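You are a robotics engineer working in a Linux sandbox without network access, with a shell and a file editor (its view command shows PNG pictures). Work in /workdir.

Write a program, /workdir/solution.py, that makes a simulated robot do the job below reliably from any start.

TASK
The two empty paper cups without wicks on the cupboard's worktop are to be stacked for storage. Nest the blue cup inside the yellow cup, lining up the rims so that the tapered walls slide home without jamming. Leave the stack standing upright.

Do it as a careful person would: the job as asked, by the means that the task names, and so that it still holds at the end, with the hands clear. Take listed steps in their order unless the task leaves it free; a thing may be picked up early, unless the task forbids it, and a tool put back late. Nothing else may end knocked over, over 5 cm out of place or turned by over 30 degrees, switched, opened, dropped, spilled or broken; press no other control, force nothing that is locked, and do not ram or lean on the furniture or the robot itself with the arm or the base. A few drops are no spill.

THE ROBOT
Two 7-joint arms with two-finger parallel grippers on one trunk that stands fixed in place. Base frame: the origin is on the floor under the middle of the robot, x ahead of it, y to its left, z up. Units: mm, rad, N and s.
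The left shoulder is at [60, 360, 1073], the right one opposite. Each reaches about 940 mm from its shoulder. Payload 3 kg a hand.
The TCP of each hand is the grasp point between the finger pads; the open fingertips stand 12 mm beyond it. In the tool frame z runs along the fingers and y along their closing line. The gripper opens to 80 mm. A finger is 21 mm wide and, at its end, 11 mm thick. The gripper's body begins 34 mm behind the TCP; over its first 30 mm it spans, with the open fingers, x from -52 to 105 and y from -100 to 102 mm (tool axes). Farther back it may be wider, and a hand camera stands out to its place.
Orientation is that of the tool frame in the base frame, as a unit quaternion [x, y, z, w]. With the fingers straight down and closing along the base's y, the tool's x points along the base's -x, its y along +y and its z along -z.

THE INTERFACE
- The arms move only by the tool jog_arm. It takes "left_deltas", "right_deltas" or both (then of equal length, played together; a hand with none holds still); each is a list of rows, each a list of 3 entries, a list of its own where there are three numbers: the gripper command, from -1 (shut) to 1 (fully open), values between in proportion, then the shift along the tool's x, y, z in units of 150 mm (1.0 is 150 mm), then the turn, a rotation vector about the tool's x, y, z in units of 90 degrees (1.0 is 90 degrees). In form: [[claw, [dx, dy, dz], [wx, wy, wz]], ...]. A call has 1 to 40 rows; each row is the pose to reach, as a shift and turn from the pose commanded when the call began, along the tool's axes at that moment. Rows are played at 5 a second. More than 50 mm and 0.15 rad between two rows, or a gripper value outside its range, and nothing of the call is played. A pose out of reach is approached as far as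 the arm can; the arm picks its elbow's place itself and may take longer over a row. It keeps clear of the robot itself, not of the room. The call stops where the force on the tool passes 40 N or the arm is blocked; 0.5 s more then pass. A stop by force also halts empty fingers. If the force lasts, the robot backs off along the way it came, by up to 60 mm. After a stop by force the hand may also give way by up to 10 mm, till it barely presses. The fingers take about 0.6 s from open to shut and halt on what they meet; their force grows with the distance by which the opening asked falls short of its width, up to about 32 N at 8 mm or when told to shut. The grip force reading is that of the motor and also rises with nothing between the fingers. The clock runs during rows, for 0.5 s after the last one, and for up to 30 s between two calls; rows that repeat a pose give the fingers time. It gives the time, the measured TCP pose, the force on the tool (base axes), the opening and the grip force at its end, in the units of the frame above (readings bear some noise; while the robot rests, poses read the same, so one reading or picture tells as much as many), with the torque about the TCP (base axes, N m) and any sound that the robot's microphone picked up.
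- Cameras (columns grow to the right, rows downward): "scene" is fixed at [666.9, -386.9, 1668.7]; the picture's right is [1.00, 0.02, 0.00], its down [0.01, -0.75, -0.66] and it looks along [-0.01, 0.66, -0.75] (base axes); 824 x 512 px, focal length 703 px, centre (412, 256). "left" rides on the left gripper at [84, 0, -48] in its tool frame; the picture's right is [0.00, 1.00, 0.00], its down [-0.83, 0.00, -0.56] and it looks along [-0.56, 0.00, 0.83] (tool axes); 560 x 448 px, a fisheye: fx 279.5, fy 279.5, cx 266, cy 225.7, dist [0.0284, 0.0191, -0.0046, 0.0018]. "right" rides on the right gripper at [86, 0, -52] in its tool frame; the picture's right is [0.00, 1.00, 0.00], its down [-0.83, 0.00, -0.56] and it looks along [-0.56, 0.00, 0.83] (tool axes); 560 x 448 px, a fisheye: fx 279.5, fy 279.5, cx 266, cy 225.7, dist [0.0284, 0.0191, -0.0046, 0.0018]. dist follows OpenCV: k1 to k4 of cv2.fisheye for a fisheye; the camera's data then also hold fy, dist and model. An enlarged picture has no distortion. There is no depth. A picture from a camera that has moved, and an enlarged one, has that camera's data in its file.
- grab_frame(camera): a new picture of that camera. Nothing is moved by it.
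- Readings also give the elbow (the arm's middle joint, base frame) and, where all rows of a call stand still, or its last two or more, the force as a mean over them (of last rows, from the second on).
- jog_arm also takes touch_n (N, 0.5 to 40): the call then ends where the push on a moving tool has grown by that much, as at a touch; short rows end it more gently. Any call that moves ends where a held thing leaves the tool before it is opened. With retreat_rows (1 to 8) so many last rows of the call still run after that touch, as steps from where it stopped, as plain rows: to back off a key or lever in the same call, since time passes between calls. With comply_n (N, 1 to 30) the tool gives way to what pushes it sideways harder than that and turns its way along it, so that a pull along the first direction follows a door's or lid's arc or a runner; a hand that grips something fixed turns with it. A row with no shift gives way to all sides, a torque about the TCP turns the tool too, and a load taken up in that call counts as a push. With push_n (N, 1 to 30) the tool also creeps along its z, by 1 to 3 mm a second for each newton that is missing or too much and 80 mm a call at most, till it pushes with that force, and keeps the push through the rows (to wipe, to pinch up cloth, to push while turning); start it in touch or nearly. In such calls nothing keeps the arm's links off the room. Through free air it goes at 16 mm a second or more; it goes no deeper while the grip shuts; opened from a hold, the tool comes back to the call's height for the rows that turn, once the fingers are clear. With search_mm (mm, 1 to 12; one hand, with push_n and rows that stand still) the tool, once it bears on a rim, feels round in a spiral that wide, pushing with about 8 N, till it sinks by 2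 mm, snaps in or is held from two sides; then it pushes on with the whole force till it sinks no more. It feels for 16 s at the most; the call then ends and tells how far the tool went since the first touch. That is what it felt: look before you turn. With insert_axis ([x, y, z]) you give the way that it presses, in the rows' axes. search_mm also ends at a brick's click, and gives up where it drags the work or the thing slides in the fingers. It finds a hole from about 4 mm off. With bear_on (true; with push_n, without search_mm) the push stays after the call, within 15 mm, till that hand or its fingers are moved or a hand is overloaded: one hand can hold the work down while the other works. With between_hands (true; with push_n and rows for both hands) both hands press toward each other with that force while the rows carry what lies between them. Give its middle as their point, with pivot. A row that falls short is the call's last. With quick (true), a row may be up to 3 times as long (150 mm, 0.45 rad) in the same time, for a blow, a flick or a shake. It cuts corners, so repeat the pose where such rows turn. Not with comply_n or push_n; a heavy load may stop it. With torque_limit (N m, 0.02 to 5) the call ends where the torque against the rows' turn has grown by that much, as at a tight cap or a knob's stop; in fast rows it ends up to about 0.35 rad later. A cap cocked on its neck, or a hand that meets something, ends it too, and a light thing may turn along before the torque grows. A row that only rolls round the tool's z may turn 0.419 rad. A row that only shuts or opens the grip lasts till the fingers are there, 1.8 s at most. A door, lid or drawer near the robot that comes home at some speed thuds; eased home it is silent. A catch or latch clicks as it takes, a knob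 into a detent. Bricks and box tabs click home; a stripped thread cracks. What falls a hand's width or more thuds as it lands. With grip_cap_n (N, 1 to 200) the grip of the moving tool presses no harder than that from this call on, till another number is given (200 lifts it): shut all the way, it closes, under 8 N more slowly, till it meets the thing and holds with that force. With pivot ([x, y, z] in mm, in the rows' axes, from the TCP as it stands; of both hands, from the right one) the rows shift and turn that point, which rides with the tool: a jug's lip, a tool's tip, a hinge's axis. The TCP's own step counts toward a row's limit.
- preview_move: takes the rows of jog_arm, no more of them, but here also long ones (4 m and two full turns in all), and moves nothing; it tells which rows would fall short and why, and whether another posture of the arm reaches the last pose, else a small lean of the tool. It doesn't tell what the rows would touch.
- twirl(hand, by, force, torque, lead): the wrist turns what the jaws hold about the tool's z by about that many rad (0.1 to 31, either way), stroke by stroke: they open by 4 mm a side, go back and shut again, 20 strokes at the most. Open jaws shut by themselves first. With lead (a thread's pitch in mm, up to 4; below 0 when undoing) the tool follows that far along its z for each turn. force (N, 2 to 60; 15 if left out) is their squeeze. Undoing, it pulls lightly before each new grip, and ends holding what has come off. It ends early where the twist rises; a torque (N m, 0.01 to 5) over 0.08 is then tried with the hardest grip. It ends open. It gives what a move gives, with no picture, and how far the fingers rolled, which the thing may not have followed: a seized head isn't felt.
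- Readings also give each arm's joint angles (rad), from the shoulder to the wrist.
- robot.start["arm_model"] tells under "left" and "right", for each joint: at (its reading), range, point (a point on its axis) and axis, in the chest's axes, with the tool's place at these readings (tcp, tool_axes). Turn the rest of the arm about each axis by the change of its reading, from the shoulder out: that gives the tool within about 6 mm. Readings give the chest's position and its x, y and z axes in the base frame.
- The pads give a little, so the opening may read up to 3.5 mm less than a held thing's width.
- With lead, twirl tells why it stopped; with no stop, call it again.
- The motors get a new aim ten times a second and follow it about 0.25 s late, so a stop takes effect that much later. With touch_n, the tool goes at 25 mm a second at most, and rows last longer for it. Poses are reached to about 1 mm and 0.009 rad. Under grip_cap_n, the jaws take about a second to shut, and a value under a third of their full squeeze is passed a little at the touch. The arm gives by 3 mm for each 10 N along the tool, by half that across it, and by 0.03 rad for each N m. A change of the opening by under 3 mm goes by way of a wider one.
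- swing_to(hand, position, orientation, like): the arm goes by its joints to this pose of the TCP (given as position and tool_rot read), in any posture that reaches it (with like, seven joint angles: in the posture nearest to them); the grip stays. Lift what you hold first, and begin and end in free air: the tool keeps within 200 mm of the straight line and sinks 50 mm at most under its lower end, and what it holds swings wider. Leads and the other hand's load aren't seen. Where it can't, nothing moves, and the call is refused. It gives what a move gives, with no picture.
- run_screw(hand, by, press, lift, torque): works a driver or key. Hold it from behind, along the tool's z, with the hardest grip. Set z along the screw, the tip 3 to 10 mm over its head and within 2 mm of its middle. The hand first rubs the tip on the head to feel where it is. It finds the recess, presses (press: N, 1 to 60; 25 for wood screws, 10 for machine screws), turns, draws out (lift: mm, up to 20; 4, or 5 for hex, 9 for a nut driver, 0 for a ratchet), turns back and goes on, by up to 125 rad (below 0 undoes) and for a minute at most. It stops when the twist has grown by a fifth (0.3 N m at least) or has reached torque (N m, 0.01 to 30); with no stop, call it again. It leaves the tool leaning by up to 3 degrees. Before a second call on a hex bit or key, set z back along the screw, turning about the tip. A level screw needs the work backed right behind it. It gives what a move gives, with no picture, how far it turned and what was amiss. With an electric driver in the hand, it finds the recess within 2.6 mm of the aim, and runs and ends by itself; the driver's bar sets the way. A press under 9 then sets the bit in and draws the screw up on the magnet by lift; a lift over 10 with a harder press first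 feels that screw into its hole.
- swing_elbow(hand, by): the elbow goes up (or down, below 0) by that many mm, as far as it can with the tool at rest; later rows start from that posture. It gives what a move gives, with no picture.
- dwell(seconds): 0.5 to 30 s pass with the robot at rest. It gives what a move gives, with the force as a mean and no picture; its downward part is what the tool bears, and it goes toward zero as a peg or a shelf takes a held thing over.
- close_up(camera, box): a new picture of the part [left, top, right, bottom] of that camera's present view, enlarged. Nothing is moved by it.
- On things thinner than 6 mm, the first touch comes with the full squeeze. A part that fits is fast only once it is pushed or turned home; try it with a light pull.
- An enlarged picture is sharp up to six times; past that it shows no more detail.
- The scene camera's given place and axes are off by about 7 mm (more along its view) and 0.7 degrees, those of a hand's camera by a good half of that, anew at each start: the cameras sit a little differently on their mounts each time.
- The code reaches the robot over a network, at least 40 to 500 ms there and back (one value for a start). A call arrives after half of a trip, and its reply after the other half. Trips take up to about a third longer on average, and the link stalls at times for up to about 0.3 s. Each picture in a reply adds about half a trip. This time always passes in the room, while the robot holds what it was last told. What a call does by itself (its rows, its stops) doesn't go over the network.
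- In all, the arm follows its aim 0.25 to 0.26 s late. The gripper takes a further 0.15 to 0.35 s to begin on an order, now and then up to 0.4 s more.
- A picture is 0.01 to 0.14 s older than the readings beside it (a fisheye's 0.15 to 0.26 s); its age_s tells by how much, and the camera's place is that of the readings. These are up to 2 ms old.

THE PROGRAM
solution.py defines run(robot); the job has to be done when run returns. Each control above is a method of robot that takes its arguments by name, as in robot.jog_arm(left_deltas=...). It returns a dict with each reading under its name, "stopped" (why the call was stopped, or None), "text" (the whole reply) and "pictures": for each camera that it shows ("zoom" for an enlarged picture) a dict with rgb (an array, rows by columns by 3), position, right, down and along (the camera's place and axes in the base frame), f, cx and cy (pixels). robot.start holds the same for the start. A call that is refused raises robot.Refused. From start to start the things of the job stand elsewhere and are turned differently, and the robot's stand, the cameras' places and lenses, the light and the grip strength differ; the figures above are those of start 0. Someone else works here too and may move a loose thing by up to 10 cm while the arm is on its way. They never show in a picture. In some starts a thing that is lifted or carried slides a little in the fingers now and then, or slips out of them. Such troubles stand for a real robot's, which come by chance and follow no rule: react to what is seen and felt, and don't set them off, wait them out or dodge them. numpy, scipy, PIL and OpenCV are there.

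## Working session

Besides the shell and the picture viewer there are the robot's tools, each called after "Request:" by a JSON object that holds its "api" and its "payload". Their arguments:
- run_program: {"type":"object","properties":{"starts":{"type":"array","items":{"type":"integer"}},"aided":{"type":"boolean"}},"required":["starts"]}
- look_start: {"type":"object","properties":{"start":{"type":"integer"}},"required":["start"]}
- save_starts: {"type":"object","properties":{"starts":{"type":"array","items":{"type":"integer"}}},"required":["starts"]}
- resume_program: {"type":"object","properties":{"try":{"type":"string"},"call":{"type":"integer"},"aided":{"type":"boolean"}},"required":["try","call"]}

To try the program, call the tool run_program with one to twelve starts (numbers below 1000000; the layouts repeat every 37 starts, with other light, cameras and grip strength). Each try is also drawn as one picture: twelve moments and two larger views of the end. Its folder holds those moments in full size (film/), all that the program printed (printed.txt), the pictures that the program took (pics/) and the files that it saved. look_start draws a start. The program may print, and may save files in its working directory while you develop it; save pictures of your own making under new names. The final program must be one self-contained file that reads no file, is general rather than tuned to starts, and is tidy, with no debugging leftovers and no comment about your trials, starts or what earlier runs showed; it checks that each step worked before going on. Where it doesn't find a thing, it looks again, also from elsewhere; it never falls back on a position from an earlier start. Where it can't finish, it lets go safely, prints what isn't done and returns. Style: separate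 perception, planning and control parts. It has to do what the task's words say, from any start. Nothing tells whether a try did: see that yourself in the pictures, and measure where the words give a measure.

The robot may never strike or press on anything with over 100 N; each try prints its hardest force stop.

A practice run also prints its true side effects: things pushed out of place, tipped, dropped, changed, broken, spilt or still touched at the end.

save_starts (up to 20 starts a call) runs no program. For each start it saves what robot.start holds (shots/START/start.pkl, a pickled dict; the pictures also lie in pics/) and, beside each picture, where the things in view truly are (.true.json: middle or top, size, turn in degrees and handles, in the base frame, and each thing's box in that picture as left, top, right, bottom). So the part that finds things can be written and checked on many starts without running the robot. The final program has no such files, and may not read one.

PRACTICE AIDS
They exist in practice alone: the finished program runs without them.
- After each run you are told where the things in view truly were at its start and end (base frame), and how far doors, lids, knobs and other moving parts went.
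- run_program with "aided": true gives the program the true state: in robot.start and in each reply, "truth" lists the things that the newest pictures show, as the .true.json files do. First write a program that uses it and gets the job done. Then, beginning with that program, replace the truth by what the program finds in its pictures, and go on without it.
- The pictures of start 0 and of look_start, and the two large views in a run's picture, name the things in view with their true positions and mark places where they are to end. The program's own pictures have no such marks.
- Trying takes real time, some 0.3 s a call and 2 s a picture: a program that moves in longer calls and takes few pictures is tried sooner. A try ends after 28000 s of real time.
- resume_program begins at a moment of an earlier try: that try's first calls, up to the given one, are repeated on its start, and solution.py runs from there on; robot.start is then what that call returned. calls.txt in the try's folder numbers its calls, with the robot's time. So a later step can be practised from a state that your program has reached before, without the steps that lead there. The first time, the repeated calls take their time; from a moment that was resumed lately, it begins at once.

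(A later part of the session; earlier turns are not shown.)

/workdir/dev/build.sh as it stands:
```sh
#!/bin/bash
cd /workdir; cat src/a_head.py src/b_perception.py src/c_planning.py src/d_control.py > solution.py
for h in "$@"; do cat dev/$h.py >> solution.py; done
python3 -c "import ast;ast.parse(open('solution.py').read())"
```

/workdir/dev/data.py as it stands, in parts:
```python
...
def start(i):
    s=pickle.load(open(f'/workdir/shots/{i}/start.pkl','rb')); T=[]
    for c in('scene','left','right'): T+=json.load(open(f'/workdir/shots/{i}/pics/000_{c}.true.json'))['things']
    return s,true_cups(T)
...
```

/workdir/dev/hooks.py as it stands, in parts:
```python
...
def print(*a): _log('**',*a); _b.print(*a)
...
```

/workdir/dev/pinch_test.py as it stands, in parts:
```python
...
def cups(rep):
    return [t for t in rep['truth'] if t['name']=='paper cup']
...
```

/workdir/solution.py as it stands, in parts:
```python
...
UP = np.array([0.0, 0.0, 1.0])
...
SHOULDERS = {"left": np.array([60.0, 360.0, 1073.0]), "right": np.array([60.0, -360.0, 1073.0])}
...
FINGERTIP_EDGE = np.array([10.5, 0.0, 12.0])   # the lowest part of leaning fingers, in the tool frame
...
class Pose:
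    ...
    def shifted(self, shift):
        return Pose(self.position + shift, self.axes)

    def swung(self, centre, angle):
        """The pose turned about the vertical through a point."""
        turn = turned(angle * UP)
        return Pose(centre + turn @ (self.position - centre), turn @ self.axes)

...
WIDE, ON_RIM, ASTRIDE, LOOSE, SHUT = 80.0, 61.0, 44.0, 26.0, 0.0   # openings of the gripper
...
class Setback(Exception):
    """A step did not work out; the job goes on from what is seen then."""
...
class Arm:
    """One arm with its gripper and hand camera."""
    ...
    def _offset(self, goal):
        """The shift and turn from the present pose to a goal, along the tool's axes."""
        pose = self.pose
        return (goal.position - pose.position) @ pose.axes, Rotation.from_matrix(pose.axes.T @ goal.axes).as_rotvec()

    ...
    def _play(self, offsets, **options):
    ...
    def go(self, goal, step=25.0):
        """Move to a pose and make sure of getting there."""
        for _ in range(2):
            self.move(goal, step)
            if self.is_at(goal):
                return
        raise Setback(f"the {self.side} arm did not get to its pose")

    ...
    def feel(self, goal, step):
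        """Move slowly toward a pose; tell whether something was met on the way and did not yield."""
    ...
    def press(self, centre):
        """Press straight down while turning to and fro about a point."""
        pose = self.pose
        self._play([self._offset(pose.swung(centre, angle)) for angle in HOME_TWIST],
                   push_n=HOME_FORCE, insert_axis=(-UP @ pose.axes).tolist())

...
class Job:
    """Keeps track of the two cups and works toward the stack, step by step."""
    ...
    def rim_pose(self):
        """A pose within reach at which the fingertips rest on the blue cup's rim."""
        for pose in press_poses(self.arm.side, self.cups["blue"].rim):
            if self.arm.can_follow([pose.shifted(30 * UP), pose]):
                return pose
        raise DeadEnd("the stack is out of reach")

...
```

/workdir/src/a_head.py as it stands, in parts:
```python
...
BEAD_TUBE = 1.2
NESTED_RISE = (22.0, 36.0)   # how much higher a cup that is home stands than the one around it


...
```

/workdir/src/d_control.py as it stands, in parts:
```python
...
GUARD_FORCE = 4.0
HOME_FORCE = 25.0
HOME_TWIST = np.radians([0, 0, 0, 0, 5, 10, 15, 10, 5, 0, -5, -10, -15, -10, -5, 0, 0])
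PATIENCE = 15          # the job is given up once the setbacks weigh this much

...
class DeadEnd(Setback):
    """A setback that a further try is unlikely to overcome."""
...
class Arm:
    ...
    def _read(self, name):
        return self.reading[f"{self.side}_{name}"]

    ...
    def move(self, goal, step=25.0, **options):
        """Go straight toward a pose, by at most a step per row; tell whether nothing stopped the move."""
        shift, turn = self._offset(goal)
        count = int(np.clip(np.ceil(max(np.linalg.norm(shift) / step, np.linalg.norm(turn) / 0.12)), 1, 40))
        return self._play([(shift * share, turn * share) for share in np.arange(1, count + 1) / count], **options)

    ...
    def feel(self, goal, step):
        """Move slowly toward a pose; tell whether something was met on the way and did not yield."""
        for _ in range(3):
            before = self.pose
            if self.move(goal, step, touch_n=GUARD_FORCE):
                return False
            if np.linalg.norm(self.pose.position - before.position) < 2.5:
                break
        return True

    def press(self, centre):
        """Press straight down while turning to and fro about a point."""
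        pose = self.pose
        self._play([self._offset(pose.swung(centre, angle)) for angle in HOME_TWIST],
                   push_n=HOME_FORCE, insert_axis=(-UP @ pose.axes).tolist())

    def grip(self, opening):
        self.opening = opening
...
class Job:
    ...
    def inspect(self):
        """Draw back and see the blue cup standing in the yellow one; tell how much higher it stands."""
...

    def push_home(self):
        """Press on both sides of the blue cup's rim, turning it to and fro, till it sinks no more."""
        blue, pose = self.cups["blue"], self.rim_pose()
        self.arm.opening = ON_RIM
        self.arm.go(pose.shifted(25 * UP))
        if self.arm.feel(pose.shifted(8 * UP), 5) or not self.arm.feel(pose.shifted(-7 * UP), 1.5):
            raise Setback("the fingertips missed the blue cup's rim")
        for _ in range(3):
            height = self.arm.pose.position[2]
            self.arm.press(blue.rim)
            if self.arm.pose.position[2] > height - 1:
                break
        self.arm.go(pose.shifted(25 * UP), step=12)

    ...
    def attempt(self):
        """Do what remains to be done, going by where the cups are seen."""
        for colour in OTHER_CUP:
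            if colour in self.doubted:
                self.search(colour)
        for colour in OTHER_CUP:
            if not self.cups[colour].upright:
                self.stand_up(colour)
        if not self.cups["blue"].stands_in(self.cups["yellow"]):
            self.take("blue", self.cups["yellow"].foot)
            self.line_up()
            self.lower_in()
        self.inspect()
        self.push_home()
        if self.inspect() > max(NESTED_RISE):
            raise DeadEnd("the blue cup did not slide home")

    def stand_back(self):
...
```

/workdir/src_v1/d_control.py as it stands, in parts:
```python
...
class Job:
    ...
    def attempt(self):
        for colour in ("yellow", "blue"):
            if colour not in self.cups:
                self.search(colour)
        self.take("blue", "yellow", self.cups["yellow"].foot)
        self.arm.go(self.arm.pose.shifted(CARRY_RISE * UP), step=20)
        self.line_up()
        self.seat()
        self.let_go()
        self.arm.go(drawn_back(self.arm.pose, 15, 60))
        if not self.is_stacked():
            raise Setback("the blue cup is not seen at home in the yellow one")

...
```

```bash
cd /workdir; cp solution.py dev/good_v2.py; cp -r src src_v2; cat > dev/press2.py <<'E'

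def _tr(s):
    r=s.robot.grab_frame(camera=s.arm.side)
    c=sorted([t for t in r['truth'] if t['name']=='paper cup'],key=lambda t:-t['centre'][2])
    return f"{c[0]['centre'][2]-c[1]['centre'][2]:.0f}/{(c[0]['yaw']-c[1]['yaw']+11.25)%22.5-11.25:.0f}" if len(c)==2 else '?'
def _push(self):
    blue, pose = self.cups["blue"], self.rim_pose()
    out=[_tr(self)]
    self.arm.opening = ON_RIM
    self.arm.go(pose.shifted(25 * UP))
    if self.arm.feel(pose.shifted(8 * UP), 5) or not self.arm.feel(pose.shifted(-7 * UP), 1.5):
        raise Setback("the fingertips missed the blue cup's rim")
    z0=self.arm.pose.position[2]
    for k in range(10):
        self.arm.press(blue.rim)
        out.append(f"{self.arm.pose.position[2]-z0:.1f}:{_tr(self)}")
    self.arm.go(pose.shifted(25 * UP), step=12)
    print(*out)
Job.push_home=_push
E
dev/build.sh hooks press2
```

```text
(no output)
```

Request:
{"api": "run_program", "payload": {"starts": [54,55,85,53], "aided": true}}

```text
start 54: the program ran to its end; ended at 139 s after 72 calls; force stops 0; side effects: none; picture: runs/031_start54/film.png
truly, at the start (base frame, mm): paper cup middle [710.0, 121.0, 950.0], turned -14.0 degrees; spare cup top [689.0, -187.0, 915.0], turned -88.0 degrees; paper cup middle [689.0, -187.0, 950.0], turned -88.0 degrees; index card middle [660.0, 317.0, 911.0], turned -91.0 degrees
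truly, at the end (base frame, mm): paper cup middle [690.0, -186.0, 978.0], turned -36.0 degrees; spare cup top [690.0, -186.0, 915.0], turned -81.0 degrees
truly, parts that move: dial turns from 0 (shut) to 355 (open) degrees: 0 at the start, 0 to 0 on the way, 0 at the end
33/5 -3.8:29/3 -5.5:26/0 -6.5:26/0 -6.4:27/0 -6.2:27/0 -6.2:27/0 -6.1:27/0 -6.0:27/0 -6.1:27/0 -6.1:27/0
Done: the blue cup is nested in the yellow one, and the stack stands upright.

start 55: the program ran to its end; ended at 114 s after 79 calls; force stops 0; side effects: none; picture: runs/031_start55/film.png
truly, at the start (base frame, mm): paper cup middle [826.0, 201.0, 950.0], turned 179.0 degrees; spare cup top [641.0, 100.0, 915.0], turned 92.0 degrees; index card middle [710.0, 295.0, 911.0], turned -91.0 degrees; index card middle [710.0, 465.0, 911.0], turned -92.0 degrees; paper cup middle [641.0, 100.0, 950.0], turned 92.0 degrees
truly, at the end (base frame, mm): paper cup middle [644.0, 99.0, 978.0], turned 167.0 degrees; spare cup top [644.0, 99.0, 915.0], turned 100.0 degrees
truly, parts that move: dial turns from 0 (shut) to 355 (open) degrees: 0 at the start, 0 to 0 on the way, 0 at the end
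34/8 -4.5:30/8 -3.8:30/6 -3.5:31/6 -3.3:31/6 -7.5:27/0 -7.3:27/-0 -7.1:27/-0 -7.0:27/0 -7.0:27/-0 -7.0:27/0
Done: the blue cup is nested in the yellow one, and the stack stands upright.

start 85: the program ran to its end; ended at 113 s after 76 calls; force stops 0; side effects: none; picture: runs/031_start85/film.png
truly, at the start (base frame, mm): paper cup middle [813.0, -153.0, 950.0], turned 124.0 degrees; spare cup top [805.0, -38.0, 915.0], turned -17.0 degrees; index card middle [660.0, 122.0, 911.0], turned -91.0 degrees; index card middle [660.0, 292.0, 911.0], turned -93.0 degrees; ink pad middle [850.0, 280.0, 917.0], turned -90.0 degrees; paper cup middle [805.0, -38.0, 950.0], turned -17.0 degrees; rubber stamp middle [850.0, 400.0, 942.0], turned -90.0 degrees; box lid middle [950.0, -18.0, 982.0], turned -86.0 degrees
truly, at the end (base frame, mm): paper cup middle [805.0, -36.0, 976.0], turned 135.0 degrees; spare cup top [805.0, -36.0, 915.0], turned -22.0 degrees
truly, parts that move: dial turns from 0 (shut) to 355 (open) degrees: 0 at the start, 0 to 0 on the way, 0 at the end
Setback: the blue cup is not where it was seen.
33/-4 -7.6:25/0 -7.4:25/0 -7.3:25/0 -7.3:25/0 -7.4:25/-0 -7.3:25/0 -7.4:25/0 -7.5:25/0 -7.6:25/0 -7.6:25/0
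Done: the blue cup is nested in the yellow one, and the stack stands upright.

start 53: the program ran to its end; ended at 116 s after 75 calls; force stops 0; side effects: none; picture: runs/031_start53/film.png
truly, at the start (base frame, mm): paper cup middle [589.0, -373.0, 950.0], turned 123.0 degrees; spare cup top [410.0, -571.0, 915.0], turned 126.0 degrees; paper cup middle [410.0, -571.0, 950.0], turned 126.0 degrees; box lid middle [680.0, -664.0, 982.0], turned -134.0 degrees; gift box middle [680.0, -664.0, 946.0], turned -134.0 degrees
truly, at the end (base frame, mm): paper cup middle [410.0, -570.0, 983.0], turned 93.0 degrees; spare cup top [410.0, -570.0, 915.0], turned 126.0 degrees; paper cup middle [410.0, -570.0, 950.0], turned 126.0 degrees
truly, parts that move: dial turns from 0 (shut) to 355 (open) degrees: 0 at the start, 0 to 0 on the way, 0 at the end
35/-10 -2.8:32/-10 -2.5:32/-10 -2.4:32/-10 -2.1:33/11 -2.4:32/11 -3.1:32/-10 -2.9:32/-10 -2.6:32/-10 -2.5:32/-10 -2.3:32/-10
Done: the blue cup is nested in the yellow one, and the stack stands upright.
```

```bash
cd /workdir; cut -c1-150 runs/031_start53/calls.txt | sed -n '40,60p'; grep -n "press\|push" runs/031_start53/log.txt | cut -c1-170 | head -8
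```

```text
40 54.4 s jog_arm
41 55.8 s jog_arm
42 58.2 s jog_arm
43 59.4 s jog_arm
44 63.4 s jog_arm
45 63.6 s grab_frame
46 67.7 s jog_arm
47 67.8 s grab_frame
48 71.9 s jog_arm
49 72.0 s grab_frame
50 76.1 s jog_arm
51 76.3 s grab_frame
52 80.4 s jog_arm
53 80.5 s grab_frame
54 84.6 s jog_arm
55 84.8 s grab_frame
56 88.9 s jog_arm
57 89.0 s grab_frame
58 93.1 s jog_arm
59 93.3 s grab_frame
60 97.4 s jog_arm
44:54.4 _push>go r [414.3, -574.7, 1063.6] F [-1.0, -0.3, 0.5] w 61.4 0.0  
45:55.8 _push>feel r [413.7, -573.2, 1046.4] F [0.4, -0.6, 0.8] w 61.4 0.1  
46:58.2 _push>feel r [415.2, -573.9, 1039.3] F [0.0, 0.2, 0.4] w 61.3 0.5 stopped in row 9 (right hand): the force on the tool changed by as much as was asked; the  
47:59.4 _push>feel r [414.4, -573.3, 1038.9] F [-0.2, -0.5, 1.2] w 61.3 0.0 stopped in row 3 (right hand): the force on the tool changed by as much as was asked; the  
48:63.4 _push>press r [415.9, -574.4, 1036.1] F [0.5, -0.5, 24.9] w 61.3 0.7  
50:67.7 _push>press r [415.6, -574.0, 1036.4] F [-1.5, 0.4, 24.4] w 61.3 0.2  
52:71.9 _push>press r [415.6, -573.9, 1036.5] F [-0.3, -0.5, 25.4] w 61.3 0.3  
54:76.1 _push>press r [415.5, -574.5, 1036.8] F [-1.2, 0.4, 25.0] w 61.3 0.1  
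```

```bash
cd /workdir; cat > dev/exp.py <<'E'

def run(robot):
    a=Arm.__new__(Arm); a.robot=robot; a.reading=robot.start
    a.side=[s for s in SHOULDERS if abs(robot.start[s+'_gripper_width']-61)<3][0]; a.opening=ON_RIM
    rim=a.pose.position+a.pose.axes@FINGERTIP_EDGE; z0=a.pose.position[2]
    def tr():
        r=robot.grab_frame(camera=a.side)
        c=sorted([t for t in r['truth'] if t['name']=='paper cup'],key=lambda t:-t['centre'][2])
        return f"{a.pose.position[2]-z0:.1f}:{c[0]['centre'][2]-c[1]['centre'][2]:.0f}/{(c[0]['yaw']-c[1]['yaw'])%22.5:.0f}@{c[1]['yaw']:.0f}" if len(c)==2 else '?'
    def press(angles,n=25):
        p=a.pose
        a._play([a._offset(p.swung(rim,t)) for t in np.radians(angles)],push_n=n,insert_axis=(-UP@p.axes).tolist())
    out=[tr()]
    exec(EXP)
    a.go(a.pose.shifted(25*UP),step=12); out.append('up '+tr())
    print(*out)
E
cat > dev/x.sh <<'E'
#!/bin/bash
cd /workdir; dev/build.sh exp; printf 'EXP="""\n%s\n"""\n' "$1" >> solution.py
E
chmod +x dev/x.sh; dev/x.sh "
for k in range(5):
    press(np.linspace(0,25,30)); out.append('f'+tr())
    press([-6,-12,-19,-25]); out.append('b'+tr())
"
```

```text
(no output)
```

Request:
{"api": "resume_program", "payload": {"try": "031_start53", "call": 43, "aided": true}}

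```text
start 53: the program ran to its end; ended at 104 s after 24 calls; force stops 0; side effects: none; picture: runs/032_start53/film.png
truly, at the start (base frame, mm): paper cup middle [589.0, -373.0, 950.0], turned 123.0 degrees; spare cup top [410.0, -571.0, 915.0], turned 126.0 degrees; paper cup middle [410.0, -571.0, 950.0], turned 126.0 degrees; box lid middle [680.0, -664.0, 982.0], turned -134.0 degrees; gift box middle [680.0, -664.0, 946.0], turned -134.0 degrees
truly, at the end (base frame, mm): paper cup middle [410.0, -570.0, 982.0], turned 92.0 degrees; spare cup top [410.0, -570.0, 915.0], turned 121.0 degrees; paper cup middle [410.0, -570.0, 950.0], turned 121.0 degrees; box lid middle [680.0, -664.0, 982.0], turned -134.0 degrees; gift box middle [680.0, -664.0, 946.0], turned -134.0 degrees; box lid middle [821.0, -523.0, 982.0], turned -131.0 degrees; gift box middle [821.0, -523.0, 946.0], turned -131.0 degrees
truly, parts that move: dial turns from 0 (shut) to 355 (open) degrees: 0 at the start, 0 to 0 on the way, 0 at the end
0.0:34/11@126 f-4.5:31/13@149 b-4.1:31/13@124 f-3.5:31/14@148 b-3.3:32/14@123 f-3.3:32/15@147 b-3.0:32/15@123 f-3.0:32/15@147 b-3.1:32/15@122 f-3.6:32/16@146 b-3.3:32/16@121 up 22.2:32/16@121
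```

```bash
cd /workdir; dev/x.sh "
home=a.pose
for k in range(8):
    a.move(home.shifted(1*UP)); a.reading=robot.dwell(seconds=1.0); out.append('u'+tr())
    press([*np.linspace(0,24,10),16,8,0]); out.append('f'+tr())
"
```

```text
(no output)
```

Request:
{"api": "resume_program", "payload": {"try": "031_start53", "call": 43, "aided": true}}

```text
start 53: the program ran to its end; ended at 110 s after 44 calls; force stops 0; side effects: none; picture: runs/033_start53/film.png
truly, at the start (base frame, mm): paper cup middle [589.0, -373.0, 950.0], turned 123.0 degrees; spare cup top [410.0, -571.0, 915.0], turned 126.0 degrees; paper cup middle [410.0, -571.0, 950.0], turned 126.0 degrees; box lid middle [680.0, -664.0, 982.0], turned -134.0 degrees; gift box middle [680.0, -664.0, 946.0], turned -134.0 degrees
truly, at the end (base frame, mm): paper cup middle [408.0, -570.0, 979.0], turned 92.0 degrees; spare cup top [408.0, -570.0, 915.0], turned 117.0 degrees; paper cup middle [408.0, -570.0, 950.0], turned 117.0 degrees; box lid middle [680.0, -664.0, 982.0], turned -134.0 degrees; gift box middle [680.0, -664.0, 946.0], turned -134.0 degrees; box lid middle [821.0, -523.0, 982.0], turned -131.0 degrees; gift box middle [821.0, -523.0, 946.0], turned -131.0 degrees
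0.0:34/11@126 u0.3:35/11@126 f-4.5:31/14@123 u-3.9:31/15@122 f-4.1:31/14@123 u-4.1:31/15@122 f-4.0:31/15@122 u-3.8:31/16@121 f-3.8:31/16@121 u-3.6:31/16@121 f-3.6:31/16@121 u-5.0:30/17@120 f-5.0:30/17@120 u-4.5:30/18@119 f-4.9:30/18@119 u-6.4:29/19@118 f-6.5:29/20@117 up 18.7:29/20@117
```

```bash
cd /workdir; dev/x.sh "
for k in range(7):
    press([*np.linspace(0,24,12),16,8,0]); out.append('f'+tr())
    a.move(a.pose.shifted(9*UP)); a.reading=robot.dwell(seconds=2.0); out.append('u'+tr()+'F%.0f'%a._read('force')[2])
"
```

```text
(no output)
```

Request:
{"api": "resume_program", "payload": {"try": "031_start53", "call": 43, "aided": true}}

```text
start 53: the program ran to its end; ended at 113 s after 38 calls; force stops 0; side effects: none; picture: runs/034_start53/film.png
truly, at the start (base frame, mm): paper cup middle [589.0, -373.0, 950.0], turned 123.0 degrees; spare cup top [410.0, -571.0, 915.0], turned 126.0 degrees; paper cup middle [410.0, -571.0, 950.0], turned 126.0 degrees; box lid middle [680.0, -664.0, 982.0], turned -134.0 degrees; gift box middle [680.0, -664.0, 946.0], turned -134.0 degrees
truly, at the end (base frame, mm): paper cup middle [410.0, -570.0, 978.0], turned 92.0 degrees; spare cup top [410.0, -570.0, 915.0], turned 115.0 degrees; paper cup middle [410.0, -570.0, 950.0], turned 115.0 degrees; box lid middle [680.0, -664.0, 982.0], turned -134.0 degrees; gift box middle [680.0, -664.0, 946.0], turned -134.0 degrees; box lid middle [821.0, -523.0, 982.0], turned -131.0 degrees; gift box middle [821.0, -523.0, 946.0], turned -131.0 degrees
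0.0:34/11@126 f-4.9:30/14@123 u-4.0:31/15@122F10 f-4.0:31/16@121 u-3.4:31/16@121F9 f-3.7:31/16@121 u-3.1:32/17@120F7 f-8.6:26/22@115 u-7.9:27/22@115F9 f-8.4:27/22@115 u-7.8:27/22@115F8 f-8.2:27/22@115 u-7.5:27/22@115F8 f-8.0:27/22@115 u-7.5:27/22@115F9 up 12.4:28/22@115
```

```bash
cd /workdir; python3 - <<'E'
def sub(path, old, new):
    s=open(path).read(); assert s.count(old)==1,(path,old,s.count(old)); open(path,'w').write(s.replace(old,new))
a='src/a_head.py'; d='src/d_control.py'
sub(a,'''NESTED_RISE = (22.0, 36.0)   # how much higher a cup that is home stands than the one around it
''','''NESTED_RISE = (22.0, 36.0)   # how much higher a nested cup stands than the one around it
SEATED_RISE = 29.5           # the most by which it does so in its deepest seat
''')
sub(d,'''HOME_TWIST = np.radians([0, 0, 0, 0, 5, 10, 15, 10, 5, 0, -5, -10, -15, -10, -5, 0, 0])
''','''HOME_STROKE = np.radians([*range(0, 25, 2), 16, 8, 0])   # a slow turn and a brisk one back
''')
sub(d,'''    def press(self, centre):
        """Press straight down while turning to and fro about a point."""
        pose = self.pose
        self._play([self._offset(pose.swung(centre, angle)) for angle in HOME_TWIST],
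                   push_n=HOME_FORCE, insert_axis=(-UP @ pose.axes).tolist())
''','''    def press(self, centre, angles):
        """Press straight down while turning about a point, then ease off."""
        pose = self.pose
        self._play([self._offset(pose.swung(centre, angle)) for angle in angles],
                   push_n=HOME_FORCE, insert_axis=(-UP @ pose.axes).tolist())
        self.move(self.pose.shifted(11 * UP))
        self.reading = self.robot.dwell(seconds=1.5)
''')
sub(d,'''    def push_home(self):
        """Press on both sides of the blue cup's rim, turning it to and fro, till it sinks no more."""
        blue, pose = self.cups["blue"], self.rim_pose()
''','''    def push_home(self, way):
        """Press on both sides of the blue cup's rim and work it down by turning it one way (1 or -1)."""
        rim = self.cups["blue"].rim
        pose = self.rim_pose().swung(rim, -way * HOME_STROKE.max() / 2)
''')
sub(d,'''        for _ in range(3):
            height = self.arm.pose.position[2]
            self.arm.press(blue.rim)
            if self.arm.pose.position[2] > height - 1:
                break
        self.arm.go(pose.shifted(25 * UP), step=12)
''','''        for _ in range(3):
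            self.arm.press(rim, way * HOME_STROKE)
        self.arm.go(pose.shifted(25 * UP), step=12)

    def seat(self):
        """Work the blue cup down till it is seen in its deepest seat, or at least well nested."""
        self.inspect()
        for way in (1, 1, 1, -1, -1):
            self.push_home(way)
            rise = self.inspect()
            if rise < SEATED_RISE:
                return
        if rise > max(NESTED_RISE):
            raise DeadEnd("the blue cup did not slide home")
''')
sub(d,'''        self.inspect()
        self.push_home()
        if self.inspect() > max(NESTED_RISE):
            raise DeadEnd("the blue cup did not slide home")
''','''        self.seat()
''')
E
cat > dev/seatlog.py <<'E'

_OUT=[]
def _tr(s):
    r=s.robot.grab_frame(camera=s.side)
    c=sorted([t for t in r['truth'] if t['name']=='paper cup'],key=lambda t:-t['centre'][2])
    return f"{c[0]['centre'][2]-c[1]['centre'][2]:.0f}/{(c[0]['yaw']-c[1]['yaw']+11.25)%22.5-11.25:.0f}" if len(c)==2 else '?'
_press=Arm.press
def _p(s,*a): _press(s,*a); _OUT.append(_tr(s)+'F%.0f'%s._read('force')[2])
Arm.press=_p
_insp=Job.inspect
def _i(s):
    r=_insp(s); _OUT.append(f"[{r:.1f}={_tr(s.arm)}]"); return r
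Job.inspect=_i
_run2=run
def run(robot): _run2(robot); print(*_OUT)
E
dev/build.sh hooks seatlog
```

```text
(no output)
```

Request:
{"api": "run_program", "payload": {"starts": [53,41,48,55,45,40], "aided": true}}

```text
start 53: the program ran to its end; ended at 163 s after 114 calls; force stops 0; side effects: none; picture: runs/035_start53/film.png
truly, at the start (base frame, mm): paper cup middle [589.0, -373.0, 950.0], turned 123.0 degrees; spare cup top [410.0, -571.0, 915.0], turned 126.0 degrees; paper cup middle [410.0, -571.0, 950.0], turned 126.0 degrees; box lid middle [680.0, -664.0, 982.0], turned -134.0 degrees; gift box middle [680.0, -664.0, 946.0], turned -134.0 degrees
truly, at the end (base frame, mm): paper cup middle [411.0, -570.0, 980.0], turned 88.0 degrees; spare cup top [411.0, -570.0, 915.0], turned 131.0 degrees; paper cup middle [411.0, -570.0, 950.0], turned 131.0 degrees
truly, parts that move: dial turns from 0 (shut) to 355 (open) degrees: 0 at the start, 0 to 0 on the way, 0 at the end
Setback: the blue cup is not where it was seen.
Done: the blue cup is nested in the yellow one, and the stack stands upright.
[32.6=34/7] 31/7F8 31/6F3 32/6F6 [30.7=32/6] 31/5F5 31/5F5 31/5F8 [30.2=32/5] 29/3F6 30/3F5 30/2F4 [28.7=30/2]

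start 41: the program ran to its end; ended at 233 s after 133 calls; force stops 0; side effects: none; picture: runs/035_start41/film.png
truly, at the start (base frame, mm): paper cup middle [871.0, 167.0, 950.0], turned 51.0 degrees; spare cup top [589.0, -171.0, 915.0], turned 36.0 degrees; paper cup middle [589.0, -171.0, 950.0], turned 36.0 degrees; index card middle [697.0, 180.0, 911.0], turned -91.0 degrees; index card middle [697.0, 350.0, 911.0], turned -93.0 degrees
truly, at the end (base frame, mm): paper cup middle [587.0, -175.0, 978.0], turned -1.0 degrees; spare cup top [587.0, -175.0, 915.0], turned 44.0 degrees; paper cup middle [587.0, -175.0, 950.0], turned 44.0 degrees
truly, parts that move: dial turns from 0 (shut) to 355 (open) degrees: 0 at the start, 0 to 0 on the way, 0 at the end
Setback: the cup slipped out of the fingers.
Done: the blue cup is nested in the yellow one, and the stack stands upright.
[33.8=34/7] 32/8F11 32/7F11 31/6F11 [31.5=32/6] 31/6F11 31/5F10 30/4F8 [29.9=30/3] 28/2F10 27/0F10 27/0F11 [27.5=28/0]

start 48: the program ran to its end; ended at 204 s after 124 calls; force stops 0; side effects: none; picture: runs/035_start48/film.png
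truly, at the start (base frame, mm): paper cup middle [813.0, -153.0, 950.0], turned 124.0 degrees; spare cup top [805.0, -38.0, 915.0], turned -17.0 degrees; index card middle [660.0, 122.0, 911.0], turned -91.0 degrees; index card middle [660.0, 292.0, 911.0], turned -93.0 degrees; box lid middle [950.0, -218.0, 982.0], turned -89.0 degrees; paper cup middle [805.0, -38.0, 950.0], turned -17.0 degrees; gift box middle [950.0, -218.0, 946.0], turned -89.0 degrees
truly, at the end (base frame, mm): paper cup middle [806.0, -37.0, 972.0], turned 130.0 degrees; spare cup top [806.0, -37.0, 915.0], turned -27.0 degrees
truly, parts that move: dial turns from 0 (shut) to 355 (open) degrees: 0 at the start, 0 to 0 on the way, 0 at the end
Setback: the blue cup is not where it was seen.
Done: the blue cup is nested in the yellow one, and the stack stands upright.
[33.9=35/11] 32/-10F12 32/-10F11 33/-10F11 [32.0=33/-10] 32/-10F11 33/-10F12 32/-10F10 [31.0=32/-8] 24/-0F12 23/0F11 22/-0F13 [21.4=22/-0]

start 55: the program ran to its end; ended at 125 s after 91 calls; force stops 0; side effects: none; picture: runs/035_start55/film.png
truly, at the start (base frame, mm): paper cup middle [826.0, 201.0, 950.0], turned 179.0 degrees; spare cup top [641.0, 100.0, 915.0], turned 92.0 degrees; index card middle [710.0, 295.0, 911.0], turned -91.0 degrees; index card middle [710.0, 465.0, 911.0], turned -92.0 degrees; paper cup middle [641.0, 100.0, 950.0], turned 92.0 degrees
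truly, at the end (base frame, mm): paper cup middle [641.0, 99.0, 976.0], turned 166.0 degrees; spare cup top [641.0, 99.0, 915.0], turned 98.0 degrees
truly, parts that move: dial turns from 0 (shut) to 355 (open) degrees: 0 at the start, 0 to 0 on the way, 0 at the end
Done: the blue cup is nested in the yellow one, and the stack stands upright.
[33.4=34/8] 31/8F8 31/6F9 30/8F9 [30.4=31/6] 24/4F9 25/0F10 26/0F9 [26.2=26/0]

start 45: the program ran to its end; ended at 100 s after 69 calls; force stops 0; side effects: none; picture: runs/035_start45/film.png
truly, at the start (base frame, mm): paper cup middle [789.0, 60.0, 950.0], turned -16.0 degrees; spare cup top [725.0, -158.0, 915.0], turned -83.0 degrees; paper cup middle [725.0, -158.0, 950.0], turned -83.0 degrees; index card middle [752.0, 230.0, 911.0], turned -91.0 degrees; index card middle [752.0, 400.0, 911.0], turned -92.0 degrees; ink pad middle [850.0, 330.0, 917.0], turned -90.0 degrees
truly, at the end (base frame, mm): paper cup middle [724.0, -158.0, 979.0], turned -26.0 degrees; spare cup top [724.0, -158.0, 915.0], turned -91.0 degrees
truly, parts that move: dial turns from 0 (shut) to 355 (open) degrees: 0 at the start, 0 to 0 on the way, 0 at the end
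Done: the blue cup is nested in the yellow one, and the stack stands upright.
[34.6=35/-10] 31/-6F10 31/-6F9 29/-2F10 [29.1=29/-2]

start 40: the program ran to its end; ended at 234 s after 164 calls; force stops 0; side effects: none; picture: runs/035_start40/film.png
truly, at the start (base frame, mm): paper cup middle [740.0, -5.0, 950.0], turned 5.0 degrees; spare cup top [668.0, -149.0, 915.0], turned 50.0 degrees; index card middle [591.0, 180.0, 911.0], turned -91.0 degrees; index card middle [591.0, 350.0, 911.0], turned -93.0 degrees; paper cup middle [668.0, -149.0, 950.0], turned 50.0 degrees; ink pad middle [850.0, 280.0, 917.0], turned -90.0 degrees
truly, at the end (base frame, mm): paper cup middle [668.0, -149.0, 983.0], turned -9.0 degrees; spare cup top [668.0, -149.0, 915.0], turned 50.0 degrees; index card middle [591.0, 350.0, 911.0], turned -93.0 degrees
truly, parts that move: dial turns from 0 (shut) to 355 (open) degrees: 0 at the start, 0 to 0 on the way, 0 at the end
Setback: the blue cup is not where it was seen.
Done: the blue cup is nested in the yellow one, and the stack stands upright.
[34.0=35/10] 32/10F9 33/10F10 33/10F10 [32.7=33/10] 32/10F9 33/10F9 33/10F9 [32.5=33/10] 32/10F9 32/10F9 33/-11F9 [32.6=33/10] 33/-11F9 33/10F9 32/10F8 [32.1=33/10] 32/8F9 32/8F9 32/8F9 [32.1=33/8]
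```

```bash
cd /workdir; for s in 53 54 55; do grep -n "feel" runs/031_start$s/log.txt | tail -1 | cut -c1-60; grep -A1 " $(grep feel runs/031_start$s/log.txt | tail -1 | cut -d' ' -f1) s" runs/031_start$s/calls.txt; done; dev/x.sh "
for k in range(8):
    press([0,6,12,6,0,-6,-12,-6,0,6,12,6,0,-6,-12,-6,0],14)
    a.move(a.pose.shifted(9*UP)); a.reading=robot.dwell(seconds=2.0); out.append(tr()+'F%.0f'%a._read('force')[2])
"
```

```text
47:59.4 _push>feel r [414.4, -573.3, 1038.9] F [-0.2, -0.5, 
43 59.4 s jog_arm
44 63.4 s jog_arm
44:70.8 _push>feel r [694.7, -186.0, 1037.1] F [0.1, 0.1, 1.
40 70.8 s jog_arm
41 75.2 s jog_arm
51:59.1 _push>feel l [648.0, 96.3, 1038.3] F [0.4, -0.1, 0.7
47 59.1 s jog_arm
48 63.1 s jog_arm
```

Request:
{"api": "resume_program", "payload": {"try": "031_start55", "call": 47, "aided": true}}

```text
start 55: the program ran to its end; ended at 120 s after 35 calls; force stops 0; side effects: none; picture: runs/036_start55/film.png
truly, at the start (base frame, mm): paper cup middle [826.0, 201.0, 950.0], turned 179.0 degrees; spare cup top [641.0, 100.0, 915.0], turned 92.0 degrees; index card middle [710.0, 295.0, 911.0], turned -91.0 degrees; index card middle [710.0, 465.0, 911.0], turned -92.0 degrees; paper cup middle [641.0, 100.0, 950.0], turned 92.0 degrees
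truly, at the end (base frame, mm): paper cup middle [641.0, 100.0, 978.0], turned 166.0 degrees; spare cup top [641.0, 100.0, 915.0], turned 99.0 degrees; paper cup middle [641.0, 100.0, 950.0], turned 99.0 degrees; index card middle [710.0, 295.0, 911.0], turned -91.0 degrees; box lid middle [1000.0, 155.0, 982.0], turned -86.0 degrees; ink pad middle [900.0, 330.0, 917.0], turned -90.0 degrees; gift box middle [1000.0, 155.0, 946.0], turned -86.0 degrees; box lid middle [1000.0, -45.0, 982.0], turned -89.0 degrees; gift box middle [1000.0, -45.0, 946.0], turned -89.0 degrees; index card middle [710.0, 465.0, 911.0], turned -92.0 degrees
truly, parts that move: dial turns from 0 (shut) to 355 (open) degrees: 0 at the start, 0 to 0 on the way, 0 at the end
0.0:34/8@92 -1.5:32/6@93F2 -0.9:32/6@93F1 -5.1:28/0@98F1 -4.8:28/22@99F0 -5.0:28/22@99F1 -5.1:28/22@99F0 -4.7:28/22@99F1 -4.9:28/22@99F1 up 20.0:28/22@99
```

Request:
{"api": "resume_program", "payload": {"try": "031_start54", "call": 40, "aided": true}}

```text
start 54: the program ran to its end; ended at 144 s after 35 calls; force stops 0; side effects: none; picture: runs/037_start54/film.png
truly, at the start (base frame, mm): paper cup middle [710.0, 121.0, 950.0], turned -14.0 degrees; spare cup top [689.0, -187.0, 915.0], turned -88.0 degrees; paper cup middle [689.0, -187.0, 950.0], turned -88.0 degrees; index card middle [660.0, 317.0, 911.0], turned -91.0 degrees
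truly, at the end (base frame, mm): paper cup middle [690.0, -188.0, 978.0], turned -36.0 degrees; spare cup top [690.0, -188.0, 915.0], turned -81.0 degrees; paper cup middle [690.0, -188.0, 950.0], turned -81.0 degrees; box lid middle [950.0, -23.0, 982.0], turned -89.0 degrees; gift box middle [950.0, -23.0, 946.0], turned -89.0 degrees
truly, parts that move: dial turns from 0 (shut) to 355 (open) degrees: 0 at the start, 0 to 0 on the way, 0 at the end
0.0:33/6@-87 -2.5:30/3@-84F3 -4.3:28/0@-81F2 -4.2:28/0@-81F2 -4.4:28/22@-81F3 -4.2:28/0@-81F2 -4.4:28/0@-81F1 -4.3:28/0@-81F2 -4.2:28/0@-81F1 up 19.9:28/0@-81
```

```bash
cd /workdir; for s in 40 48; do t=$(grep -B3 -m1 '>press ' runs/035_start$s/log.txt | grep feel | tail -1 | cut -d' ' -f1); grep " $t s" runs/035_start$s/calls.txt; done
```

```text
48 66.8 s jog_arm
51 86.4 s jog_arm
```

Request:
{"api": "resume_program", "payload": {"try": "031_start53", "call": 43, "aided": true}}

```text
start 53: the program ran to its end; ended at 122 s after 35 calls; force stops 0; side effects: none; picture: runs/038_start53/film.png
truly, at the start (base frame, mm): paper cup middle [589.0, -373.0, 950.0], turned 123.0 degrees; spare cup top [410.0, -571.0, 915.0], turned 126.0 degrees; paper cup middle [410.0, -571.0, 950.0], turned 126.0 degrees; box lid middle [680.0, -664.0, 982.0], turned -134.0 degrees; gift box middle [680.0, -664.0, 946.0], turned -134.0 degrees
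truly, at the end (base frame, mm): paper cup middle [415.0, -574.0, 983.0], turned 91.0 degrees; spare cup top [415.0, -574.0, 915.0], turned 123.0 degrees; paper cup middle [415.0, -574.0, 950.0], turned 123.0 degrees; box lid middle [680.0, -664.0, 982.0], turned -134.0 degrees; gift box middle [680.0, -664.0, 946.0], turned -134.0 degrees; box lid middle [821.0, -523.0, 982.0], turned -131.0 degrees; gift box middle [821.0, -523.0, 946.0], turned -131.0 degrees
0.0:34/11@126 0.0:33/11@125F-0 0.2:34/12@125F-0 -0.8:33/11@125F-0 -1.0:33/12@124F-0 0.1:34/12@124F0 -1.0:33/12@124F-0 -0.8:34/12@124F-0 -1.2:33/13@123F0 up 23.4:33/13@123
```

```bash
cd /workdir; dev/x.sh "
for k in range(10):
    press([*range(0,25,2),16,8,0],15)
    a.move(a.pose.shifted(9*UP)); a.reading=robot.dwell(seconds=2.0); out.append(tr()+'F%.0f'%a._read('force')[2])
"
```

```text
(no output)
```

Request:
{"api": "resume_program", "payload": {"try": "031_start53", "call": 43, "aided": true}}

```text
start 53: the program ran to its end; ended at 135 s after 43 calls; force stops 0; side effects: none; picture: runs/039_start53/film.png
truly, at the start (base frame, mm): paper cup middle [589.0, -373.0, 950.0], turned 123.0 degrees; spare cup top [410.0, -571.0, 915.0], turned 126.0 degrees; paper cup middle [410.0, -571.0, 950.0], turned 126.0 degrees; box lid middle [680.0, -664.0, 982.0], turned -134.0 degrees; gift box middle [680.0, -664.0, 946.0], turned -134.0 degrees
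truly, at the end (base frame, mm): paper cup middle [427.0, -581.0, 977.0], turned 84.0 degrees; spare cup top [427.0, -581.0, 915.0], turned 106.0 degrees; paper cup middle [427.0, -581.0, 950.0], turned 106.0 degrees; box lid middle [680.0, -664.0, 982.0], turned -134.0 degrees; gift box middle [680.0, -664.0, 946.0], turned -134.0 degrees; box lid middle [821.0, -523.0, 982.0], turned -131.0 degrees; gift box middle [821.0, -523.0, 946.0], turned -131.0 degrees
0.0:34/11@126 -0.6:34/12@125F-0 0.4:33/12@125F1 -1.4:33/13@124F-0 -0.9:33/13@124F1 -8.6:26/22@115F0 -7.8:27/0@114F1 -7.1:27/0@113F1 -7.2:27/22@113F1 -6.5:27/22@113F0 -7.1:27/0@106F1 up 17.0:27/0@106
```

Request:
{"api": "resume_program", "payload": {"try": "035_start40", "call": 48, "aided": true}}

```text
start 40: the program ran to its end; ended at 143 s after 43 calls; force stops 0; side effects: none; picture: runs/040_start40/film.png
truly, at the start (base frame, mm): paper cup middle [740.0, -5.0, 950.0], turned 5.0 degrees; spare cup top [668.0, -149.0, 915.0], turned 50.0 degrees; index card middle [591.0, 180.0, 911.0], turned -91.0 degrees; index card middle [591.0, 350.0, 911.0], turned -93.0 degrees; paper cup middle [668.0, -149.0, 950.0], turned 50.0 degrees; ink pad middle [850.0, 280.0, 917.0], turned -90.0 degrees
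truly, at the end (base frame, mm): paper cup middle [667.0, -149.0, 984.0], turned -7.0 degrees; spare cup top [667.0, -149.0, 915.0], turned 49.0 degrees; paper cup middle [667.0, -149.0, 950.0], turned 49.0 degrees; box lid middle [881.0, -160.0, 982.0], turned -89.0 degrees; gift box middle [881.0, -160.0, 946.0], turned -89.0 degrees; box lid middle [881.0, 40.0, 982.0], turned -86.0 degrees; gift box middle [881.0, 40.0, 946.0], turned -86.0 degrees; index card middle [591.0, 180.0, 911.0], turned -91.0 degrees; index card middle [591.0, 350.0, 911.0], turned -93.0 degrees
truly, parts that move: dial turns from 0 (shut) to 355 (open) degrees: 0 at the start, 0 to 0 on the way, 0 at the end
0.0:35/10@50 -0.9:34/12@49F3 -0.2:34/10@50F1 -0.7:34/10@50F2 -0.8:34/10@50F4 -0.6:34/12@49F1 -0.8:33/12@49F2 -0.6:34/12@49F1 -1.1:33/12@49F3 -0.7:34/12@49F2 -0.4:34/12@49F1 up 24.4:34/12@49
```

```bash
cd /workdir; for d in runs/016_*; do echo $d; sed 's/\[(/(/; s/F \[[^,]*, [^,]*, /F /' $d/printed.txt | cut -c1-100; done; grep -h "press" runs/035_start40/log.txt | head -4 | cut -c1-150
```

```text
runs/016_start0
40 rise 40.7 F 0.4] (991.0, 0), (950.0, 0)] rel 15.5
37 rise 36.9 F 0.5] (987.0, 1), (950.0, 0)] rel 20.5
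35 rise 34.7 F 0.3] (985.0, 1), (950.0, 0)] rel 4.0
34 rise 34.0 F -0.8] (985.0, 0), (951.0, 0)] rel 15.5
33 rise 33.3 F 0.6] (984.0, 0), (950.0, 0)] rel 15.5
32 rise 33.1 F 2.6] (984.0, 1), (950.0, 1)] rel 15.5
31 rise 32.2 F 3.5] (984.0, 1), (950.0, 1)] rel 15.5
30 rise 31.1 F 6.3] (983.0, 1), (950.0, 1)] rel 16.5
29 rise 30.0 F 7.1] (983.0, 1), (950.0, 1)] rel 17.5
Done: the blue cup is nested in the yellow one.
runs/016_start13
40 rise 40.5 F -0.2] (991.0, 0), (950.0, 0)] rel 22.0
37 rise 36.3 F -0.5] (987.0, 0), (950.0, 0)] rel 2.5
35 rise 35.4 F -0.7] (986.0, 0), (950.0, 0)] rel 2.5
34 rise 34.4 F 0.5] (985.0, 0), (950.0, 0)] rel 7.5
33 rise 33.2 F 2.2] (984.0, 0), (950.0, 0)] rel 6.5
32 rise 32.8 F 2.1] (984.0, 1), (950.0, 0)] rel 7.5
31 rise 31.9 F 3.7] (984.0, 1), (950.0, 1)] rel 7.5
30 rise 31.4 F 8.4] (984.0, 1), (950.0, 1)] rel 6.5
Done: the blue cup is nested in the yellow one.
runs/016_start2
40 rise 39.3 F 0.0] (991.0, 1), (950.0, 0)] rel 13.5
37 rise 38.1 F 0.1] (989.0, 0), (950.0, 0)] rel 11.5
35 rise 34.3 F -0.1] (985.0, 1), (950.0, 0)] rel 4.0
34 rise 34.3 F 0.3] (985.0, 1), (950.0, 0)] rel 3.0
33 rise 32.2 F -0.5] (983.0, 1), (951.0, 1)] rel 4.0
32 rise 32.7 F -0.5] (984.0, 1), (951.0, 1)] rel 5.0
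31 rise 31.3 F 0.3] (983.0, 2), (951.0, 2)] rel 4.0
30 rise 30.0 F 0.4] (981.0, 1), (952.0, 1)] rel 0.0
29 rise 28.7 F 0.3] (980.0, 1), (951.0, 1)] rel 0.0
Done: the blue cup is nested in the yellow one.
runs/016_start3
40 rise 39.8 F -0.2] (990.0, 1), (950.0, 0)] rel 17.5
37 rise 38.0 F -0.7] (988.0, 0), (950.0, 0)] rel 17.5
35 rise 35.0 F 0.6] (985.0, 0), (951.0, 0)] rel 14.5
34 rise 34.5 F 0.2] (985.0, 0), (950.0, 0)] rel 14.5
33 rise 33.1 F 2.4] (984.0, 1), (950.0, 0)] rel 16.5
32 rise 32.5 F 3.7] (984.0, 1), (950.0, 1)] rel 15.5
31 rise 31.5 F 2.5] (984.0, 1), (951.0, 1)] rel 16.5
30 rise 30.1 F 4.0] (984.0, 2), (951.0, 2)] rel 16.5
29 rise 29.4 F 3.9] (983.0, 1), (951.0, 1)] rel 17.5
Done: the blue cup is nested in the yellow one.
70.6 seat>push_home>_p>press r [674.4, -148.6, 1036.2] F [1.1, -1.8, 25.7] w 60.7 0.0  
71.5 seat>push_home>_p>press r [674.2, -149.0, 1036.6] F [0.1, 0.4, 9.3] w 60.7 0.0  
77.6 seat>push_home>_p>press r [674.5, -148.7, 1036.6] F [-0.5, -0.3, 24.3] w 60.7 0.1  
78.5 seat>push_home>_p>press r [673.5, -149.1, 1037.0] F [0.2, 1.1, 10.0] w 60.7 0.1  
```

```bash
cd /workdir; python3 - <<'E'
def sub(path, old, new):
    s=open(path).read(); assert s.count(old)==1,(path,old,s.count(old)); open(path,'w').write(s.replace(old,new))
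a='src/a_head.py'; d='src/d_control.py'
sub(a,'SEATED_RISE = 29.5 ','SEATED_RISE = 29.0 ')
sub(d,'''HOME_FORCE = 25.0
HOME_STROKE = np.radians([*range(0, 25, 2), 16, 8, 0])   # a slow turn and a brisk one back
''','''HOME_FORCES = (14.0, 19.0, 24.0)   # no harder than need be, lest the walls wedge
HOME_TWIST = np.radians([0, 6, 12, 6, 0, -6, -12, -6] * 2 + [0])
''')
sub(d,'''    def press(self, centre, angles):
        """Press straight down while turning about a point, then ease off."""
        pose = self.pose
        self._play([self._offset(pose.swung(centre, angle)) for angle in angles],
                   push_n=HOME_FORCE, insert_axis=(-UP @ pose.axes).tolist())
        self.move(self.pose.shifted(11 * UP))
        self.reading = self.robot.dwell(seconds=1.5)
''','''    def press(self, centre, force):
        """Press straight down while turning to and fro about a point, then ease off for a moment."""
        pose = self.pose
        self._play([self._offset(pose.swung(centre, angle)) for angle in HOME_TWIST],
                   push_n=force, insert_axis=(-UP @ pose.axes).tolist())
        self.move(self.pose.shifted(EASE_PER_NEWTON * force * UP))
        self.reading = self.robot.dwell(seconds=2.0)
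''')
sub(d,'''PATIENCE = 15 ''','''EASE_PER_NEWTON = 0.65   # the lift that takes a push off
PATIENCE = 15 ''')
sub(d,'''    def push_home(self, way):
        """Press on both sides of the blue cup's rim and work it down by turning it one way (1 or -1)."""
        rim = self.cups["blue"].rim
        pose = self.rim_pose().swung(rim, -way * HOME_STROKE.max() / 2)
''','''    def push_home(self, force):
        """Work the blue cup down with the fingertips on both sides of its rim."""
        pose = self.rim_pose()
''')
sub(d,'''            self.arm.press(rim, way * HOME_STROKE)
''','''            self.arm.press(self.cups["blue"].rim, force)
''')
sub(d,'''        for way in (1, 1, 1, -1, -1):
            self.push_home(way)
''','''        for force in HOME_FORCES:
            self.push_home(force)
''')
sub(d,'''        """Work the blue cup down till it is seen in its deepest seat, or at least well nested."""''','''        """Push the blue cup till it is seen in its deepest seat, or is nested and goes no deeper."""''')
E
dev/build.sh hooks seatlog
```

```text
(no output)
```

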